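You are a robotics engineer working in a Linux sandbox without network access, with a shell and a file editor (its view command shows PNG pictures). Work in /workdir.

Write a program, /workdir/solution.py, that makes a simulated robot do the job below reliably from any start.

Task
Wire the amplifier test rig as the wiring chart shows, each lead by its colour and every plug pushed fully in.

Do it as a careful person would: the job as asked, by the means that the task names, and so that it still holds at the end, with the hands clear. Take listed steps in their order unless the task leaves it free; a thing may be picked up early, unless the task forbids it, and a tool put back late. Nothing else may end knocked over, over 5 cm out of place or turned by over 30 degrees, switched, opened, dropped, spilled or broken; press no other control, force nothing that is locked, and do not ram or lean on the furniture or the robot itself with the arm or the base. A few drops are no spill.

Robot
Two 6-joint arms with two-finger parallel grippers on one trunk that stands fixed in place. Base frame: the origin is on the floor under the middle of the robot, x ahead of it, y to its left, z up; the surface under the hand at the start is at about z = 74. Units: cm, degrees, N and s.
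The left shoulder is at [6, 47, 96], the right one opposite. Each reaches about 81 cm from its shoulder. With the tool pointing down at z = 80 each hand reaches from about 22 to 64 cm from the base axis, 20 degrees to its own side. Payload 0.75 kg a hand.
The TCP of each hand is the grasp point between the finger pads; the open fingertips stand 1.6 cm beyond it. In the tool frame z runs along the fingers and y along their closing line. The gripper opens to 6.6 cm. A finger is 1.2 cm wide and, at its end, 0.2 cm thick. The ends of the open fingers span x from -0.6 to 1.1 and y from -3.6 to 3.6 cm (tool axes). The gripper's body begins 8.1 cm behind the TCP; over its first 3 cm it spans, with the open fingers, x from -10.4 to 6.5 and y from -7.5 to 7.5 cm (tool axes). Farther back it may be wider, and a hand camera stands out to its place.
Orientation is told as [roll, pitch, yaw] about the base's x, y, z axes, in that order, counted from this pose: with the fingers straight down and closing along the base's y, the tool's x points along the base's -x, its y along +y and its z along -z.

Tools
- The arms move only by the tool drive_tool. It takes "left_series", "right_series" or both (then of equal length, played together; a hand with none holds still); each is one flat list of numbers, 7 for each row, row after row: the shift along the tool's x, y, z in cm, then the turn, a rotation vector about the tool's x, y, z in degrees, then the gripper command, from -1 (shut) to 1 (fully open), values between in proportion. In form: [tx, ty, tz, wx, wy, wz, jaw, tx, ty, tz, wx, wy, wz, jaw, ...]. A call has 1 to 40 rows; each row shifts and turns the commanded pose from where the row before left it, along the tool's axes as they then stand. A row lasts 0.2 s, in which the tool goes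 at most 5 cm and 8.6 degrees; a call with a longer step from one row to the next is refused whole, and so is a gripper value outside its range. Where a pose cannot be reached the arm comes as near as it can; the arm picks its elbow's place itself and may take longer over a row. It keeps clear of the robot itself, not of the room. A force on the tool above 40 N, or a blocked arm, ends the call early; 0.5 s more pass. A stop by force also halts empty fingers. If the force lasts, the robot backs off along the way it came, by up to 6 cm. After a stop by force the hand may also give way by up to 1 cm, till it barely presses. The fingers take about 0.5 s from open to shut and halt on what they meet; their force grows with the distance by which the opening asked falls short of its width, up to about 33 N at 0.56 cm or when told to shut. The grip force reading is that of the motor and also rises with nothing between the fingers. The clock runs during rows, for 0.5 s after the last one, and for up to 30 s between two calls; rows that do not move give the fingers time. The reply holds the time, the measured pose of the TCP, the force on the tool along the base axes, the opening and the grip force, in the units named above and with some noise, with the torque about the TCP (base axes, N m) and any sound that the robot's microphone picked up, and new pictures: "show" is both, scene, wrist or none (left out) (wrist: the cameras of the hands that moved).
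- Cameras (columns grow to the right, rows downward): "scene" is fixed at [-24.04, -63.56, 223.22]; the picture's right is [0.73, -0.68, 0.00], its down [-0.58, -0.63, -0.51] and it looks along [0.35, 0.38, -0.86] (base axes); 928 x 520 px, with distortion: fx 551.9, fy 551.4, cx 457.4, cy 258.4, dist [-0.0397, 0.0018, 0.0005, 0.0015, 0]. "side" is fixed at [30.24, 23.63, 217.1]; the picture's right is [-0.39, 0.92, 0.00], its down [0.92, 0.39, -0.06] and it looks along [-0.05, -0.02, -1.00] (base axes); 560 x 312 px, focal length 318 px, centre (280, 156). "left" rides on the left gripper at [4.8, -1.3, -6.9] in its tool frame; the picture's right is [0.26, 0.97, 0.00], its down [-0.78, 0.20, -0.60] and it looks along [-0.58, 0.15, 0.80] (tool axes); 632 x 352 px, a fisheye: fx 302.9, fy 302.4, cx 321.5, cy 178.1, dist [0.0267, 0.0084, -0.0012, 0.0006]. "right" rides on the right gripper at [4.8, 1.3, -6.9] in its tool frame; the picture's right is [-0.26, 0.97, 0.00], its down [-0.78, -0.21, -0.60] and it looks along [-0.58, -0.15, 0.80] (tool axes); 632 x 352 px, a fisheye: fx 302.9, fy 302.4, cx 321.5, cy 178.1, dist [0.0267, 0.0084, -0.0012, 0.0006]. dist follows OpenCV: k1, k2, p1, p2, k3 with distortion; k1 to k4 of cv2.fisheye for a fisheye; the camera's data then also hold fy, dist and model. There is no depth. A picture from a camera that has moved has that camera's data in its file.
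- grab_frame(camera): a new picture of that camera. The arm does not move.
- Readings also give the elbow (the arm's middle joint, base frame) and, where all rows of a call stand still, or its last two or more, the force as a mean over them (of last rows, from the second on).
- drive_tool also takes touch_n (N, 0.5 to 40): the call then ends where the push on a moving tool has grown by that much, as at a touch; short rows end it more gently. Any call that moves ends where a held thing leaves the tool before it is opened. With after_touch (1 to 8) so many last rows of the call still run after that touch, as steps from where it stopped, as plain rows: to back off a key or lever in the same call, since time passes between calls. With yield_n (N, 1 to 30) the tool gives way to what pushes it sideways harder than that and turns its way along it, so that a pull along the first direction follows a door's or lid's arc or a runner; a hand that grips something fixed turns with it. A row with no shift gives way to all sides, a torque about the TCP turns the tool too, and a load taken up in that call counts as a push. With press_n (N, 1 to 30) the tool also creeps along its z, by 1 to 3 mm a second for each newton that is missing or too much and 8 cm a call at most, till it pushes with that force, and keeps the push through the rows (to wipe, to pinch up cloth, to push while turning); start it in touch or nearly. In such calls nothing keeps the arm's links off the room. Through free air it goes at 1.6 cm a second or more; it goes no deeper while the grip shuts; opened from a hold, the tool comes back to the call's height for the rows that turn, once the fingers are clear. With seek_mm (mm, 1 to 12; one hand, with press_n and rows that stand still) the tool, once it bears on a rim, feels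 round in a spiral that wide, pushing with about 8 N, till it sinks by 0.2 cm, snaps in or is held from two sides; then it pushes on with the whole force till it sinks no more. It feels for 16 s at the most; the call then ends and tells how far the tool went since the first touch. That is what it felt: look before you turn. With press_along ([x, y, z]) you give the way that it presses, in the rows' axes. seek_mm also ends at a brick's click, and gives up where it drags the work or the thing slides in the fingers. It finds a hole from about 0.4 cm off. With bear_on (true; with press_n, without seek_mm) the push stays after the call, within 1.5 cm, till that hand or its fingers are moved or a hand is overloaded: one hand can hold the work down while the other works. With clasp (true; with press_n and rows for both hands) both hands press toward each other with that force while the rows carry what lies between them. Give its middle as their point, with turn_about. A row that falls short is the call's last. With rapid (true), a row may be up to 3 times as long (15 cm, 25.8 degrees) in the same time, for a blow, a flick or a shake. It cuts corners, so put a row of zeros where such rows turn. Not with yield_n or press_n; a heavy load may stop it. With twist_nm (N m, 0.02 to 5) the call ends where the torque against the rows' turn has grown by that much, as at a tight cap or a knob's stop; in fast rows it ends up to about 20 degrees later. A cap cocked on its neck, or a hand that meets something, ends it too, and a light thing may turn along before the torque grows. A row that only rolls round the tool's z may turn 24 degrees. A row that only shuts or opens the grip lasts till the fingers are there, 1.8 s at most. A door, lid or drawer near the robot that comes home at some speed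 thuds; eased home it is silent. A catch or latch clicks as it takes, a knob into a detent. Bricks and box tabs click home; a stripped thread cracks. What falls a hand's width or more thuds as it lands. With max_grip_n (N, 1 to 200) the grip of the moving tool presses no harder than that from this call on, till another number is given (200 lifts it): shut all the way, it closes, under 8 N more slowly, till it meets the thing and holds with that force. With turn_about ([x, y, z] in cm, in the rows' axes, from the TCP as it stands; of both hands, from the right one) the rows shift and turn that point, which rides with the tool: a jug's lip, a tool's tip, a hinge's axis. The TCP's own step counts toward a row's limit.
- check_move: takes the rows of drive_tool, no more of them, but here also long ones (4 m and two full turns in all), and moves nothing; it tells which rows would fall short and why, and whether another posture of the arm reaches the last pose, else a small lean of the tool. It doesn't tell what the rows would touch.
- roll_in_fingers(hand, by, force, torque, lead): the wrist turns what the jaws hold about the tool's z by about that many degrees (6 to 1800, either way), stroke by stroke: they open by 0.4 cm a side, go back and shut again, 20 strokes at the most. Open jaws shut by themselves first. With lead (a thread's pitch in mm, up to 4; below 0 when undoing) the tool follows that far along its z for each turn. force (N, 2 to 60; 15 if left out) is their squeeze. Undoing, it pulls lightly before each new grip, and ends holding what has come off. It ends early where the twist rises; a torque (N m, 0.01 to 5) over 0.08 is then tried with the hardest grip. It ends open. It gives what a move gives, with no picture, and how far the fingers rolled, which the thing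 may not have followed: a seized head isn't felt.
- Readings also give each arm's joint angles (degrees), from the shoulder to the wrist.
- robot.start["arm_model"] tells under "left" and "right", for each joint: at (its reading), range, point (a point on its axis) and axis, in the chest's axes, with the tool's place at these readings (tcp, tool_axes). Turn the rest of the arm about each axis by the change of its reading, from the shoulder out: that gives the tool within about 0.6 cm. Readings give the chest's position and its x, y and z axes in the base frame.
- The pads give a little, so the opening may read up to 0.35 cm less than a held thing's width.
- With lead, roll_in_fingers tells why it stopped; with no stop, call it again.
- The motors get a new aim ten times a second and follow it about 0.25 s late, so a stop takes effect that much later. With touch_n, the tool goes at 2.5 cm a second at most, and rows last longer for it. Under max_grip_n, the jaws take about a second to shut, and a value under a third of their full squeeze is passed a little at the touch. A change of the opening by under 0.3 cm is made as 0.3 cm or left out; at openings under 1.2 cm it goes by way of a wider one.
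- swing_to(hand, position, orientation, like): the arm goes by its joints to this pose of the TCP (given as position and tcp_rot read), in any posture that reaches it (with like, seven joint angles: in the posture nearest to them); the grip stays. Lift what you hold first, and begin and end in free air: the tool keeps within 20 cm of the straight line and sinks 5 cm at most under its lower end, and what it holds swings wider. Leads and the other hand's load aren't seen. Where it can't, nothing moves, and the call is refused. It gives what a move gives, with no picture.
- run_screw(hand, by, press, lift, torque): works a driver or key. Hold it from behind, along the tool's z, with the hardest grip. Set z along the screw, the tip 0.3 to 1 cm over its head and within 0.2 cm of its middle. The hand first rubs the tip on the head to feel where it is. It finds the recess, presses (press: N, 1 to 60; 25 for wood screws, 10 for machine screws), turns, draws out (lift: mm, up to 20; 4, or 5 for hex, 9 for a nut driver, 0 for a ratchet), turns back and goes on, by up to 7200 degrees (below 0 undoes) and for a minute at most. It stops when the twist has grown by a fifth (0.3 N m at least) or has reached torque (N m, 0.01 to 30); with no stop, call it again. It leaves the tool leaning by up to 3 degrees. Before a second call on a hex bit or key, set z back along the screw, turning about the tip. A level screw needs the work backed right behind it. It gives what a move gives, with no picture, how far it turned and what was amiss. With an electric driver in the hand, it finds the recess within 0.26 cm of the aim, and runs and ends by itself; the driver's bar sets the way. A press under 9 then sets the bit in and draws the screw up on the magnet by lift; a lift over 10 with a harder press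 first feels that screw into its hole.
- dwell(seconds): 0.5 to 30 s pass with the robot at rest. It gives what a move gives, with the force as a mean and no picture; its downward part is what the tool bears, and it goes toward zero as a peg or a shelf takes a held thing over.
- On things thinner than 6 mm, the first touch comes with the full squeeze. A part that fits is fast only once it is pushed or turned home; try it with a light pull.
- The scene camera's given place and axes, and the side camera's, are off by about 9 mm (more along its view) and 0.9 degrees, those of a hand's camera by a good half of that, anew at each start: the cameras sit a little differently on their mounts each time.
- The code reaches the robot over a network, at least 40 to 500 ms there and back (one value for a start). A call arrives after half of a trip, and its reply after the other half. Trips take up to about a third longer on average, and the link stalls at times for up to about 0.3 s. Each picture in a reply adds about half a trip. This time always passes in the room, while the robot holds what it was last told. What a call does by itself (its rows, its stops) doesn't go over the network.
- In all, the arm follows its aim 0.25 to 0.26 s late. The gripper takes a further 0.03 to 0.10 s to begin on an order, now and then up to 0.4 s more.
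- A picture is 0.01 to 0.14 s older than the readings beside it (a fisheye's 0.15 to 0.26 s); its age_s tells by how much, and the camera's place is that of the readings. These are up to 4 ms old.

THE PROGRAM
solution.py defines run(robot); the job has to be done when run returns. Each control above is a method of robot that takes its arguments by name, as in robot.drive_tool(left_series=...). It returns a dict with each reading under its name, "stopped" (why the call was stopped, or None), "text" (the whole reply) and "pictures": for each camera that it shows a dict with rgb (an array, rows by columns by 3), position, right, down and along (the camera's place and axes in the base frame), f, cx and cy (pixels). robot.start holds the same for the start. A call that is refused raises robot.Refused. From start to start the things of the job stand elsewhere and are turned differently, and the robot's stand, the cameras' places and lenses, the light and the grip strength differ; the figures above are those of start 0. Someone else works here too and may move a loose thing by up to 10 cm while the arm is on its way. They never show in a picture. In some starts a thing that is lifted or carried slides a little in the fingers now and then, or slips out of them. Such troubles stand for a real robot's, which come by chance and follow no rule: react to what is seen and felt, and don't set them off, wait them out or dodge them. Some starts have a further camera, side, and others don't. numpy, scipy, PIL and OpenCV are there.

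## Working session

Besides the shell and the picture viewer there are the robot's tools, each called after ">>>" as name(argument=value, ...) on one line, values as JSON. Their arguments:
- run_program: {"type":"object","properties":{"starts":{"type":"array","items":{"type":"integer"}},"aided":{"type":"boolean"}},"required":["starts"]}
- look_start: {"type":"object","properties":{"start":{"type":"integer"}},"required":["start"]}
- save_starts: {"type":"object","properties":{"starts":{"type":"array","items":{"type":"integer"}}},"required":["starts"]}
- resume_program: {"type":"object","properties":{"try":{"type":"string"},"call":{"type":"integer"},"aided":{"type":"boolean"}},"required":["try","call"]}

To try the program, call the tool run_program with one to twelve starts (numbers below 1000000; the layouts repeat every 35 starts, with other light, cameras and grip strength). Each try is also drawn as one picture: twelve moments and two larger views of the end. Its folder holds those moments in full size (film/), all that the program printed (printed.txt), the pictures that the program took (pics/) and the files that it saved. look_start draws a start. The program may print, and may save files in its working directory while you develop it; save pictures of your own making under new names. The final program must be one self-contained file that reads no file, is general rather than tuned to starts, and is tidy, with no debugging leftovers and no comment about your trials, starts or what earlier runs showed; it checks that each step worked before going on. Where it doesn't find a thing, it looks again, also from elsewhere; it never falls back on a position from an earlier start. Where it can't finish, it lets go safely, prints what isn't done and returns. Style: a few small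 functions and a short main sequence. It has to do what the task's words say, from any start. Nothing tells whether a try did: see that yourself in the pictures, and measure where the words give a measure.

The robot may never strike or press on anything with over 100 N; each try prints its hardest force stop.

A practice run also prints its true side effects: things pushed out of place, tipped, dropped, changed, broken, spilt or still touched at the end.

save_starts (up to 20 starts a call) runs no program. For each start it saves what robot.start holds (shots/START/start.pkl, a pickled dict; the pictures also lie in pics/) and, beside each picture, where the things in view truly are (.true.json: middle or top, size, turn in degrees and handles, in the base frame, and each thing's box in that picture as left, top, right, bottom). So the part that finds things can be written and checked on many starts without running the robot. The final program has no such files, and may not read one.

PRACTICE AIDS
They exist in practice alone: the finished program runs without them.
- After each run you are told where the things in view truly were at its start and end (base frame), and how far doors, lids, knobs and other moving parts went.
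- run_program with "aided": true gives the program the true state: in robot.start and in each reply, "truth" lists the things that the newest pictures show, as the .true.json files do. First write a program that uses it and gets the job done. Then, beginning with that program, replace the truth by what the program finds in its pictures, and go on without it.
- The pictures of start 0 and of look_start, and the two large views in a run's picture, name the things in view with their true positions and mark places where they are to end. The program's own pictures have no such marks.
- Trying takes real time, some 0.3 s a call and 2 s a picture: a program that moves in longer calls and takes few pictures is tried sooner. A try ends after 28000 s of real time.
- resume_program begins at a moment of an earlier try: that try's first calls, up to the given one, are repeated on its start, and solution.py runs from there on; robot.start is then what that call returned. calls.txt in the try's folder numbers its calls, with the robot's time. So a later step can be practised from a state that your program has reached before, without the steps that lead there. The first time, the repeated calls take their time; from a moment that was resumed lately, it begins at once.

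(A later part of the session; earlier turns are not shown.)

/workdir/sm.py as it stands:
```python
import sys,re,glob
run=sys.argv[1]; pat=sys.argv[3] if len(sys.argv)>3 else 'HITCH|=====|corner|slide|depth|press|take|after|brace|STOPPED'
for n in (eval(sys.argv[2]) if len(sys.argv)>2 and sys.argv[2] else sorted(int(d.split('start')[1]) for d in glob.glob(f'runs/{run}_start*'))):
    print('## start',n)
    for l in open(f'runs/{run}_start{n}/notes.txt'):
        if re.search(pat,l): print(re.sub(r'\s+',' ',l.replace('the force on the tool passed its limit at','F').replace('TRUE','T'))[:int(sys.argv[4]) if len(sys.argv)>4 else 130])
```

```bash
cd /workdir; python sm.py 032 "[7,33]"
```

```text
## start 7
8 t33 corner left [ 4.59 -0.4 -0.2 ] [ 5.31 0.09 -0.04] 
17 t49 corner left [ 4.7 -0.1 -0.11] [ 5.33 0.09 -0.04] 
18 t51 corner right [ 4.91 0.09 -0.03] [ 5.26 0.07 -0.03] 
18 t51 slide miss [ -9.61 -16.99] -6.53 
29 t68 slide miss [-0.34 0.11] -6.89 
36 t77 STOPPED stopped in row 6 (left hand): F 40 N (the readings are from after the stop); the commanded pose is now the mea 
36 t77 HITCH the arm was stopped @ slide_rig>shove>move>drive 
40 t82 HITCH the rig is not in sight @ slide_rig>locate_rig>sight_rig 
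40 t82 slide miss [-0.78 0.41] -5.74 
50 t99 slide miss [-1.34 0.96] -1.79 
60 t114 slide miss [-1.45 1. ] -0.99 
67 t124 brace 5.71 [ 0.53 -0.46 -0.39] [ 28. 10. -10.] 
68 t126 ===== yellow COM [22.83 61.88 74.55] -64.44 T d[-0.14 0.41 0.05] yaw0 tilt90 
81 t137 take 1.05 table 74.07 held-plug [ 0.13 0.06 0.07 -4.35 9. 0.19] T d[-0.18 0.52 0.07] yaw0 tilt90 
91 t156 depth COM 0 0 -3.39 False 
92 t158 press 12 False -0.55 F [-25. 22. 2.] [ 17. 4. -10.] 
93 t159 press 19 False -0.25 F [-26. 19. 1.] [17. 4. -9.] 
94 t160 press 26 True -0.03 F [-28. 14. 1.] [ 19. 4. -10.] 
98 t166 after COM [ 32.01 -13.59 74. ] -8.14 T d[0.76 0.32 0.06] yaw-1 tilt90 
100 t169 HITCH a place is out of reach @ connect>brace>first_lean 
102 t173 HITCH a place is out of reach @ connect>brace>first_lean 
104 t177 HITCH a place is out of reach @ connect>brace>first_lean 
106 t180 HITCH a place is out of reach @ connect>brace>first_lean 
## start 33
8 t32 corner left [ 4.38 -0.3 -0.18] [ 5.14 0.17 -0.03] 
17 t50 corner left [ 4.65 0.17 -0.03] [ 5.15 0.17 -0.03] 
18 t52 corner right [ 4.73 0.18 -0.03] [ 5.07 0.17 -0.03] 
18 t52 slide miss [-17.32 -15.3 ] 2.55 
29 t71 slide miss [-0.17 1.23] 2.32 
39 t86 slide miss [-0.24 1.12] 1.09 
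46 t98 brace -8.20 [ 0.37 0.11 -0.24] [ 28. -18. -10.] 
47 t99 ===== green OUT [ 28.19 -47.81 74.55] 89.38 T d[ 0.06 -0.19 0.05] yaw1 tilt90 
55 t112 take 1.04 table 74.01 held-plug [-0.16 0. 0.01 0. 0. -0.03] T d[ 0.09 -0.06 0.04] yaw0 tilt90 
65 t132 depth OUT 0 0 -3.45 False 
66 t134 press 12 False -0.49 F [-23. -19. 3.] [13. -8. -9.] 
67 t135 press 19 True -0.17 F [-23. -12. 2.] [ 13. -8. -10.] 
71 t141 after OUT [34.48 13.57 74. ] -0.19 T d[-0.42 0.15 0.06] yaw1 tilt90 
79 t153 brace 11.71 [ 0.08 0.04 -0.08] [18. -4. -8.] 
80 t154 ===== green IN [ 24.53 -20.6 74.55] -52.16 T d[-0.13 -0.04 0.05] yaw-1 tilt89 
90 t166 take 1.04 table 73.98 held-plug [-0.1 -0.08 -0.02 0. 0. -0.14] T d[-0.22 0.02 0.07] yaw-0 tilt89 
100 t186 STOPPED stopped in row 11 (right hand): F 40 N (the readings are from after the stop); the commanded pose is now the m 
100 t186 HITCH the arm was stopped @ plug_in>set_in>go>move>drive 
119 t221 brace 11.71 [ 0.04 0.28 -0.15] [18. -3. -9.] 
120 t222 ===== green IN [ 21.5 -15.61 74.55] 6.21 T d[-0.14 0.03 0.05] yaw2 tilt90 
155 t222 HITCH a place is out of reach @ connect>fetch>look_closely>choose_grip>first_lean 
156 t230 ===== green IN [ 21.54 -15.66 74.55] 7.46 T d[-0.17 0.05 0.05] yaw1 tilt90 
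191 t230 HITCH a place is out of reach @ connect>fetch>look_closely>choose_grip>first_lean 
193 t242 ===== green IN [ 21.52 -15.64 74.55] 9.58 T d[-0.15 -0.03 0.05] yaw-2 tilt90 
229 t242 HITCH a place is out of reach @ connect>fetch>look_closely>choose_grip>first_lean 
229 t242 ===== green IN [ 21.51 -15.7 74.55] 3.61 T d[-0.14 0.2 0.05] yaw4 tilt90 
263 t242 HITCH a place is out of reach @ connect>fetch>look_closely>choose_grip>first_lean 
265 t261 ===== green IN [ 21.54 -15.71 74.55] 8.18 T d[-0.16 0.09 0.05] yaw-0 tilt90 
300 t261 HITCH a place is out of reach @ connect>fetch>look_closely>choose_grip>first_lean 
```

```bash
cd /workdir; sed -n '/^30 /,/^40 /p' runs/032_start34/notes.txt | grep -v "TEXT stops\|move l" | sed 's/  */ /g' | cut -c1-150; echo; sed -n '/^41 /,/^49 /p' runs/032_start7/notes.txt | grep -v "TEXT stops\|move r"| sed 's/  */ /g' | cut -c1-150;  grep "^9[89] \|^100 " runs/032_start7/notes.txt | sed 's/  */ /g' | cut -c1-200; echo; sed -n '/^96 /,/^112 /p' runs/032_start33/notes.txt | grep -v "TEXT stops\|move l"| sed 's/  */ /g' | cut -c1-150
```

```text
30 t71 rigfit (2.5, 2.5, 0) 229.65 0.32 [ 0.44 -0.01 -0.1 -0.03 -0.05 -0.91]
30 t71 slide miss [-0.97 0.13] 12.31
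31 t74 move r [ 34.1 -45.1 94.1 -0.7 4.9 -0.6] err [ 0.13 -0.13 0.1 -0.74 -0.08 -0.49] w 0.00 F [11. 1. -1.] lag [ 0.4 1.1 -0.6 -0.2 -0.1 0.7]
33 t76 move r [ 39.5 -34.6 86.8 24.6 -4.6 5. ] err [-0.17 -0.15 -0.24 -0.5 -0.11 -0.19] w 0.00 F [-4. -1. 4.] lag [-0.2 -0.5 0.3 -0.8 -0.4 0.5]
34 t77 move r [ 39.9 -34.8 83.6 24.7 -5. 4.8] err [ 0.22 -0.34 -0.01 -0.34 -0.51 -0.43] w 0.00 F [4. 1. 6.] lag [-0.1 -0.5 -0.2 -0.7 -0.2 0.3]
35 t78 move r [ 39.8 -34.8 81.1 24.6 -4.9 5.2] err [ 0.17 -0.33 0.14 -0.45 -0.45 -0.07] w 0.00 F [ 4. -0. 6.] lag [-0.6 -0.7 -0.3 -1.2 0.1 0.5]
36 t79 move r [ 39.7 -33.7 81. 24.5 -4.7 5. ] err [ 0.11 -0.19 0.03 -0.59 -0.25 -0.28] w 0.00 F [ 1. -1. 5.] lag [-0.2 -0.6 -0.3 -1.3 -0.1 0.5]
37 t81 STOPPED stopped in row 6 (right hand): the force on the tool passed its limit at 40 N (the readings are from after the stop); the commanded pos
37 t81 HITCH the arm was stopped @ slide_rig>shove>move>drive
38 t82 move r [ 39.9 -32.5 86.9 23. -4.6 2.8] err [-0.41 -0.23 -0.09 -0.43 0.2 -0.27] w 0.00 F [-2. -0. -8.] lag [-0. 0.5 1.5 0. -0.6 0.2]
39 t83 reset left [ 0.01 0.02 -0.02 0.01 0. 0.11]
40 t84 reset right [-0. 0.44 0.88 -0.11 -0.3 0.1 ]

41 t86 move l [33.8 44.7 93.6 -0.4 5.1 0.2] err [-0.17 -0.33 -0.44 -0.44 0.06 0.21] w 6.57 F [12. -2. -1.] lag [ 0.6 1.2 0.5 0. -0.6 0.6]
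43 t88 move l [ 42.3 27.7 86.4 -25.1 -3.8 -5.1] err [-0.19 -0.22 -0.61 0.01 0.7 -0.14] w 0.00 F [-12. 4. 4.] lag [ 0. 0.5 0.6 -0.1 0.1 0.1]
44 t90 move l [ 42.3 28.1 83.2 -25.1 -3.9 -4.6] err [-0.12 0.22 -0.36 0.06 0.64 0.32] w 0.00 F [ 4. -2. 5.] lag [-0.1 0.1 -0.1 -0.4 0.4 0.2]
45 t90 move l [ 42.2 27.9 80.5 -25. -3.7 -4.9] err [-0.24 0.05 -0.46 0.13 0.8 0.03] w 0.00 F [ 5. -0. 4.] lag [-0.3 0.3 -0.2 -0.4 0.4 0.3]
46 t92 move l [ 42.1 26.9 80.6 -25.1 -4. -4.6] err [-0.29 -0.09 -0.43 0.04 0.56 0.33] w 0.00 F [-5. 3. -4.] lag [ 0. 1.5 0.9 -0. -0.1 -0.2]
47 t94 move l [ 43.7 23.2 81.3 -23.7 -5.6 -3.6] err [ 1.38 2.35 0.25 1.33 -1.13 1.51] w 0.00 F [-6. 34. 4.] lag [-4.4 1. 1.3 -3.3 -0.2 0.1]
48 t96 move l [ 42.9 22.4 81.1 -24.7 -5.4 -4.9] err [ 0.43 0.29 0.15 0.31 -0.88 0.11] w 0.00 F [10. 0. 1.] lag [-0.7 0.9 -0.6 -0.7 -0.3 0.4]
49 t97 move l [ 42.4 21.9 86.5 -24.2 -3.9 -5.3] err [ 0.02 0.09 -0.49 0.9 0.58 -0.34] w 0.00 F [-0. 1. -8.] lag [-0.2 2.3 0.4 -0.5 0.1 0.4]
98 t166 move l [ 32. 3.9 84.6 -13.8 -3.7 -6.9] err [-0.32 0.32 -1.37 1.41 0.99 0.02] w 6.54 F [ 9. -15. -3.] lag [ 0.2 2.4 -0. -0.3 0.4 0.3]
98 t166 rigfit (1.5, 1.5, 0) 234.39 0.31 [ 0.16 -0.02 -0.17 0.22 -0.33 0. ]
98 t166 after COM [ 32.01 -13.59 74. ] -8.14 TRUE d[0.76 0.32 0.06] yaw-1 tilt90
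99 t167 move l [ 31.9 4.2 85.6 -12.8 -2.7 -6.9] err [-0.07 0.28 -1.36 1.1 0.89 0.09] w 6.54 F [-2. 1. -8.] lag [-0.1 2.5 0.9 0.5 -0.2 -0.4]
99 t167 move r [ 44.2 -10. 86.3 28.9 -10.2 -13.6] err [-0.65 0.2 -0.65 -0.93 0.75 0.72] w 0.00 F [ 2. 1. -6.] lag [-0.1 2.3 0.7 -0.2 0.2 -0.1]
100 t169 move l [29.2 21.3 95.5 0.4 16.1 0.4] err [-0.16 0.16 -0.51 0.38 1.14 0.24] w 6.54 F [ 10. -11. -2.] lag [-0. 1.6 0.1 -0. -0.2 0.1]
100 t169 HITCH a place is out of reach @ connect>brace>first_lean

96 t177 move r [29.1 11.4 78.4 28.8 -2.3 -1.6] err [ 0.47 -0.51 -0.87 -1.04 -0.44 -0.19] w 1.04 F [ -7. -14. 5.] lag [-0.1 0.3 0.8 -1.6 0.2 0.6]
97 t179 move r [30.1 11.3 78.2 28.4 -2. -1.3] err [ 0.31 -0.59 -0.98 -1.51 -0.22 0.02] w 1.04 F [ -9. -18. 4.] lag [-0. 0.4 0.7 -1.7 0.1 0.7]
98 t181 move r [30.8 11.8 79.1 30. -1.9 -1.7] err [ 0.31 -0.13 -0.15 0.11 -0.16 -0.31] w 1.04 F [ -8. -16. 1.] lag [-0.1 1.2 0.6 -1.7 0. 0.6]
99 t183 move r [31. 11.5 78.3 29.2 -1.1 -1.7] err [ 0.07 -0.45 -0.92 -0.65 0.67 -0.33] w 1.04 F [-12. -21. 3.] lag [-0.1 0.2 1.2 -1. -0.5 -0.1]
99 t183 before [-4.83 -0.45 -0.9 ] TRUE d[-0.48 0.11 -0.03] yaw-4 tilt89
100 t186 STOPPED stopped in row 11 (right hand): the force on the tool passed its limit at 40 N (the readings are from after the stop); the commanded 
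100 t186 HITCH the arm was stopped @ plug_in>set_in>go>move>drive
101 t187 move r [29.1 11.4 77.9 27.9 -0.6 -1.1] err [-0.15 -0.18 -0.65 -0.75 -0.2 0.34] w 1.04 F [11. 23. -7.] lag [-0.1 1.7 -0.2 -0.1 0. -0.2]
102 t189 move r [29.2 11.3 84.7 27.6 -1. -1.2] err [ 0.13 -0.14 -0.25 -0.31 -0.37 -0.11] w 1.04 F [-1. -3. -8.] lag [-0.1 1.3 1.5 -0.1 -0.8 -0.1]
103 t190 reset right [-0.06 1.22 0.87 -0.27 -0.04 0.35]
104 t194 move r [ 26.4 -22.2 84.2 -0.1 -1.3 89.9] err [-0.12 -0.28 -0.47 -0.85 0.19 0.2 ] w 1.04 F [ 7. 10. -4.] lag [ 0.3 1.7 0. -0.1 0.1 0.6]
105 t195 move r [ 26.4 -22.1 77.1 0.4 -1.8 89.4] err [-0.2 -0.17 -0.01 -0.33 0.67 -0.22] w 1.04 F [-1. 1. 7.] lag [ 0.1 -0.4 -0.2 0. 1. -0. ]
106 t196 move r [ 26.4 -22.1 75.7 0.4 -1.8 89.3] err [-0.19 -0.18 -0.13 -0.36 0.64 -0.34] w 1.04 F [0. 1. 6.] lag [ 0.1 -0.2 -0.2 0.2 0.7 -0.1]
107 t197 move r [ 26.4 -22.1 75.7 0.4 -1.8 89.3] err [-0.01 -0.01 -0.01 -0. -0. -0. ] w 1.04 F [-0. 1. 6.] lag [ 0.1 -0.2 -0.2 0.2 0.7 -0.1]
109 t205 move r [ 26.2 -22.6 78.7 1.2 -0.6 89.5] err [-0.15 -0.43 -0.53 -1.14 0.77 0.17] w 1.92 F [ -1. -1. -10.] lag [ 0. 2. 0.5 0.2 0.1 -0.4]
110 t207 move r [ 26.2 -23. 86.5 1.5 0.3 89.5] err [-0.03 -0.34 -0.53 -0.89 0.34 0.07] w 1.92 F [ -2. -1. -10.] lag [-0.1 1.8 0.9 0.1 -0.4 -0.3]
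111 t208 reset left [-0. 1.21 0.56 0.14 -0.1 -0.26]
112 t212 TEXT heard: thud
```

View /workdir/runs/032_start33/film.png

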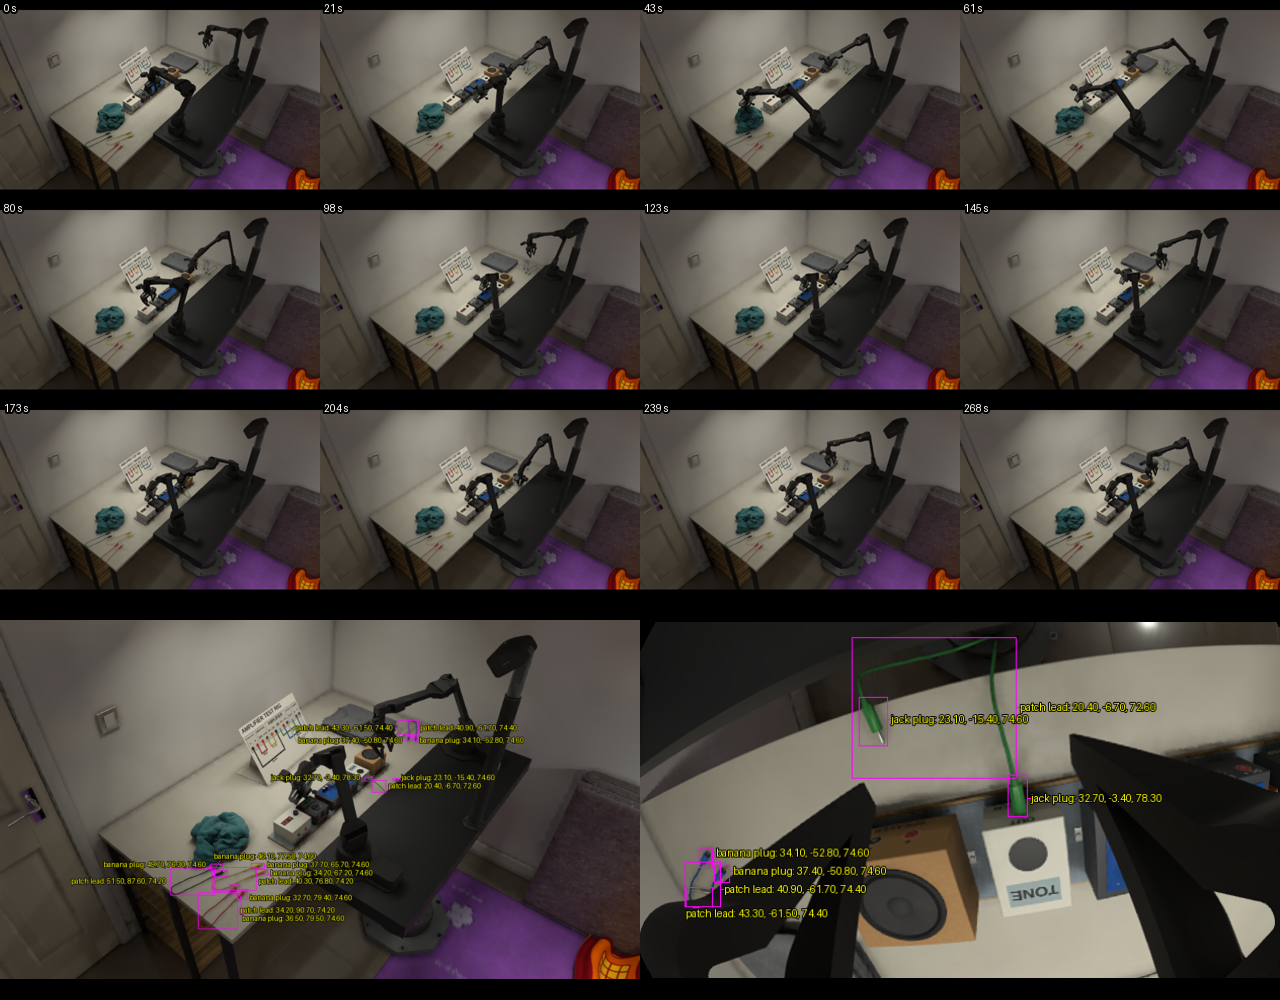

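```bash
cd /workdir; for n in 0 7 34; do grep "^2[3-7] .*move" runs/032_start$n/notes.txt | sed 's/  */ /g' | cut -c1-150 | sed -n 3,8p; echo; done; grep -n "slide miss" runs/026_start7/notes.txt | head; awk '/slide miss/{c++} c==2' runs/026_start7/notes.txt | grep -v TEXT | sed 's/  */ /g' | cut -c1-150;  awk '/slide miss/{c++} c==5' runs/026_start7/notes.txt | grep -v TEXT | sed 's/  */ /g' | cut -c1-150
```

```text
24 t62 move l [ 64.5 40.2 81.8 -21.9 -23.4 8.8] err [-0.01 -0.09 -0.23 -0.04 0.01 0.15] w 0.00 F [ 5. -1. 5.] lag [ 0.4 -0.2 -0.2 -0.3 -0.1 0.3]
24 t62 move r [ 64. -26.4 81.8 21.3 -23.2 -9.4] err [ 0.04 -0.09 -0.21 -0.48 0.32 -0.16] w 0.00 F [-12. -4. 2.] lag [-0.2 -0. -0.7 -1.5 0.7 1.2]
25 t63 move l [ 63.9 40.2 81.4 -22.1 -23.1 9. ] err [ 0.31 -0.02 -0.55 -0.29 0.28 0.25] w 0.00 F [23. -0. -5.] lag [ 0.2 2.2 -1.4 -0.3 0.5 0.5]
25 t63 move r [ 63.7 -26.6 81.6 21.4 -24.1 -9.5] err [ 0.56 -0.26 -0.38 -0.54 -0.58 -0.18] w 0.00 F [28. 6. -4.] lag [-0.4 2. -1.4 -1.4 -0.1 0.7]
26 t67 move l [ 45.9 40.8 82.5 -21.9 -24.2 10.8] err [-0.07 0.17 0.53 0.15 -0.83 0.02] w 0.00 F [22. 1. -5.] lag [-0.1 0.9 -1.2 0.4 0.1 -0.4]
26 t67 move r [ 47.5 -26.4 81.7 21.2 -22.8 -7.5] err [-0.45 -0.5 -0.29 -0.56 0.66 -0.43] w 0.00 F [20. 2. -6.] lag [-1. 1.5 -0.8 -3.1 -0.5 2.4]

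24 t58 move l [ 58.9 24.9 82.4 -22.6 -23.3 9.3] err [-0. -0.42 0.41 -0.64 -0.04 -0. ] w 0.00 F [ 3. -0. 4.] lag [ 0. -0.6 -0.6 0.2 0.6 0.3]
24 t58 move r [ 58.7 -41.6 81.9 21.2 -23.3 -9. ] err [-0.21 -0.3 -0.15 -0.61 0.23 -0.14] w 0.00 F [3. 0. 5.] lag [ 0.1 -0.5 0.1 -1.5 0. 0.9]
25 t60 move l [ 58.2 25.1 81.9 -22.3 -23.7 9.3] err [ 0.17 -0.22 -0.13 -0.3 -0.3 0.08] w 0.00 F [20. -5. -5.] lag [-0.1 1.4 -0.6 0.6 -0.2 -0.4]
25 t60 move r [ 58.2 -41.5 81.9 21.3 -23.8 -8.9] err [ 0.2 -0.22 -0.11 -0.54 -0.3 -0.01] w 0.00 F [18. -1. -5.] lag [-0.3 1.3 -0.6 -1. -0.1 0.4]
26 t63 move l [ 48.1 24.2 82.4 -21.8 -24.1 3.2] err [ 0.35 0.33 0.42 0.11 -0.7 0.23] w 0.00 F [22. -4. -4.] lag [-0.9 0.7 -1. -0.1 -0.7 -0.1]
26 t63 move r [ 40.7 -42.4 82.4 21.9 -24. -15.2] err [-0.01 -0.05 0.4 -0.14 -0.6 -0.05] w 0.00 F [18. -0. -6.] lag [-0.5 0.2 -0.6 -0.9 -0.4 0.4]

24 t60 move l [ 54.5 35.6 84.8 -22.3 -23.5 9.5] err [ 0.07 0.08 0.17 -0.34 -0.12 0.22] w 0.00 F [-12. 1. 3.] lag [ 0. -0.5 0.5 0.1 0.4 -0.1]
24 t60 move r [ 54.6 -31.5 84.6 21.5 -23.6 -9.1] err [ 0.15 -0.39 0.04 -0.36 -0.16 -0.19] w 0.00 F [-13. -3. 2.] lag [-0.1 -0.4 0.5 -1.2 0.3 0.6]
25 t61 move l [ 54.6 35.2 82.2 -22.2 -23.6 9. ] err [ 0.15 -0.25 0.24 -0.22 -0.25 -0.18] w 0.00 F [4. 0. 6.] lag [-0. -0.4 -0.6 -0.4 0.5 0.3]
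25 t61 move r [ 54.7 -31.3 82.2 21.7 -23.7 -9.2] err [ 0.23 -0.21 0.19 -0.17 -0.3 -0.22] w 0.00 F [4. 1. 5.] lag [-0.5 -0.5 -0.6 -1.2 0.3 0.9]
26 t62 move l [ 53.7 35.4 81.9 -22.2 -23.6 9.5] err [ 0.24 -0.05 -0.07 -0.21 -0.25 0.35] w 0.00 F [16. -2. -5.] lag [ 0.3 1.4 -0.6 0.2 -0. -0. ]
26 t62 move r [ 53.9 -31.3 81.9 21.4 -24. -8.7] err [ 0.4 -0.21 -0.06 -0.55 -0.57 0.1 ] w 0.00 F [18. 3. -5.] lag [-0.4 1.4 -0.8 -1.3 -0.1 0.5]

42:7 t30 slide miss [ -9.61 -16.99] -6.53
59:15 t46 slide miss [-0.16  0.22] -6.71
69:23 t59 slide miss [-0.74  0.84] -0.95
89:38 t84 slide miss [-7.41  8.15] 28.09
108:48 t101 slide miss [-0.72  8.53] 27.76
118:56 t117 slide miss [2.9  6.95] 0.71
128:62 t126 slide miss [2.59 6.86] 0.56
140:70 t135 slide miss [2.61 6.91] 0.55
152:78 t144 slide miss [2.58 6.88] 0.54
164:86 t154 slide miss [2.61 6.9 ] 0.58
15 t46 slide miss [-0.16 0.22] -6.71
16 t48 move l [ 41.8 28.9 87. -25.6 -4.5 -4.2] err [-0.05 -0.09 -0.01 -0.5 0.07 -0.02] w 0.00 F [13. -5. -5.] lag [ 0.2 1.1 -0.2 0.3 -0.3 -0.3]
17 t49 move l [ 41.8 28.7 84. -25.9 -5.1 -4.2] err [-0.04 -0.28 0.44 -0.89 -0.55 0.01] w 0.00 F [3. 0. 6.] lag [-0.2 -1.1 0.1 0.8 0.2 -0.6]
18 t50 move l [ 42. 28.8 81.5 -25.9 -5. -3.9] err [ 0.18 -0.22 0.49 -0.82 -0.39 0.32] w 0.00 F [ 3. -1. 4.] lag [ 0.2 -0.9 -0.4 0.5 0.5 -0.1]
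19 t52 move l [ 41.7 27.8 81.2 -25.3 -5. -4.4] err [ 0.04 -0.23 0.23 -0.3 -0.49 -0.12] w 0.00 F [-8. 3. 3.] lag [ 0. -0.7 0.7 1. 0.1 -0.7]
20 t54 move l [ 42.2 21.7 81.1 -24.1 -5.3 -4.6] err [ 0.5 0.72 0.12 0.88 -0.8 -0.29] w 0.00 F [-8. 19. 3.] lag [-2.1 -0.8 0.7 -1.5 -0. -0.4]
21 t56 move l [ 41.8 22.1 81. -25.6 -4.4 -4. ] err [-0.01 -0.12 -0.02 -0.47 0.18 0.27] w 0.00 F [12. -7. -8.] lag [ 0.1 1.2 -0.4 0.4 0.3 -0.1]
22 t57 move l [ 41.8 22.1 86.7 -24.8 -4.1 -4.7] err [-0.02 0.16 -0.31 0.27 0.41 -0.43] w 0.00 F [ -3. 2. -10.] lag [-0.5 1.5 0.5 0.9 0.1 -1.1]
23 t59 move l [30. 10. 92.4 0.3 -5.7 -6.4] err [ 0.04 0.1 0.38 0.2 -0.76 -0.01] w 6.60 F [-7. 12. -2.] lag [-0. -0.9 0.6 -0.3 -0. 0.2]
23 t59 rigfit (2.5, 2.5, 0) 225.24 0.32 [ 0.05 0.99 -0.13 0.13 -0.22 -0.98]
48 t101 slide miss [-0.72 8.53] 27.76
49 t103 move r [ 32.8 -50.9 86.9 25. -4.6 -3.9] err [ 0.05 0.09 -0.14 -0.04 -0.03 -0.32] w 0.00 F [-7. 6. 2.] lag [ 0.5 -0.3 0.8 -0.3 -0.2 0.5]
50 t104 move r [ 32.6 -50.7 83.5 25.5 -4.1 -3.9] err [-0.2 0.29 -0.13 0.49 0.42 -0.19] w 0.00 F [ 2. -0. 6.] lag [ 0.4 -0.3 0.1 -0.1 0.4 0.4]
51 t105 move r [ 32.6 -50.8 80.9 25.2 -4.1 -4.1] err [-0.17 0.19 -0.11 0.17 0.46 -0.43] w 0.00 F [ 2. -2. 5.] lag [ 0.4 -0.3 0. -0.3 0.1 0.8]
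52 t106 move r [ 32.7 -49.8 80.7 25.3 -4.4 -3.5] err [-0.11 0.26 -0.27 0.26 0.08 0.11] w 0.00 F [ 7. -6. -4.] lag [ 0. 1.5 0.1 0.2 -0.1 -0.1]
53 t113 move r [ 33.2 -22.4 81.6 24.9 -5.6 -3.4] err [ 0.36 -0.5 0.58 -0.26 -1.06 0.24] w 0.00 F [ -3. -20. 5.] lag [-1.7 0.5 0.7 -2.1 -0.2 0.6]
54 t114 move r [ 32.9 -23.2 80.8 24.8 -4.3 -3.9] err [ 0.11 0.04 -0.2 -0.31 0.24 -0.26] w 0.00 F [1. 1. 3.] lag [ 0.2 0.2 -0.5 -1.2 0. 1.3]
55 t115 move r [ 32.8 -23. 86.8 24.6 -4.1 -3.3] err [ 0. -0.08 -0.17 -0.48 0.42 0.33] w 0.00 F [ 2. -0. -8.] lag [-0.3 1.9 0.2 -0.1 0.3 -0. ]
56 t117 move r [22.8 -9.5 91.4 -0.9 -5. -1. ] err [-0. -0.19 -0.58 -0.91 -0.02 0.42] w 6.60 F [ -4. -10. -1.] lag [-0.2 0.2 0.9 0.1 -0.4 -0.5]
56 t117 rigfit (2.5, 2.5, 0) 238.26 0.40 [-1. -0.74 0.01 -0.13 -0.03 4.26]
```

```bash
cd /workdir && ls && ls src && wc -l src/*
```

```text
a1.pkl
a1.py
a2.pkl
a2.py
a3.py
a4.py
a5.pkl
a5.py
a6.npy
a6.py
a7.py
b1.py
b2.py
b3.pkl
b3.py
b4.py
b5.py
b6.pkl
b6.py
ba.pkl
ba.py
base.py
build.py
c1.pkl
c1.py
c2.py
c3.pkl
c3.py
cal.pkl
cal.py
cal2.pkl
cam.py
d1.py
dev.py
e1.py
e2.py
e3.py
e4.py
e5.py
e6.py
exp.py
kin.py
lg.py
lib.py
mont.py
mounts.pkl
pics
r1.py
replay.py
runs
shots
show.py
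sm.py
solution.py
src
src_old3
start0
t1.py
t10.py
t2.py
t3.py
t4.py
t5.py
t6.py
t7.py
t8.py
t9.py
trk.py
v
z1.py
z2.py
z3.py
zoom.py
10_geometry.py
20_edges.py
30_plugs.py
40_arms.py
50_rig.py
60_leads.py
90_main.py
   95 src/10_geometry.py
  181 src/20_edges.py
  115 src/30_plugs.py
  186 src/40_arms.py
  233 src/50_rig.py
  251 src/60_leads.py
   16 src/90_main.py
 1077 total
```

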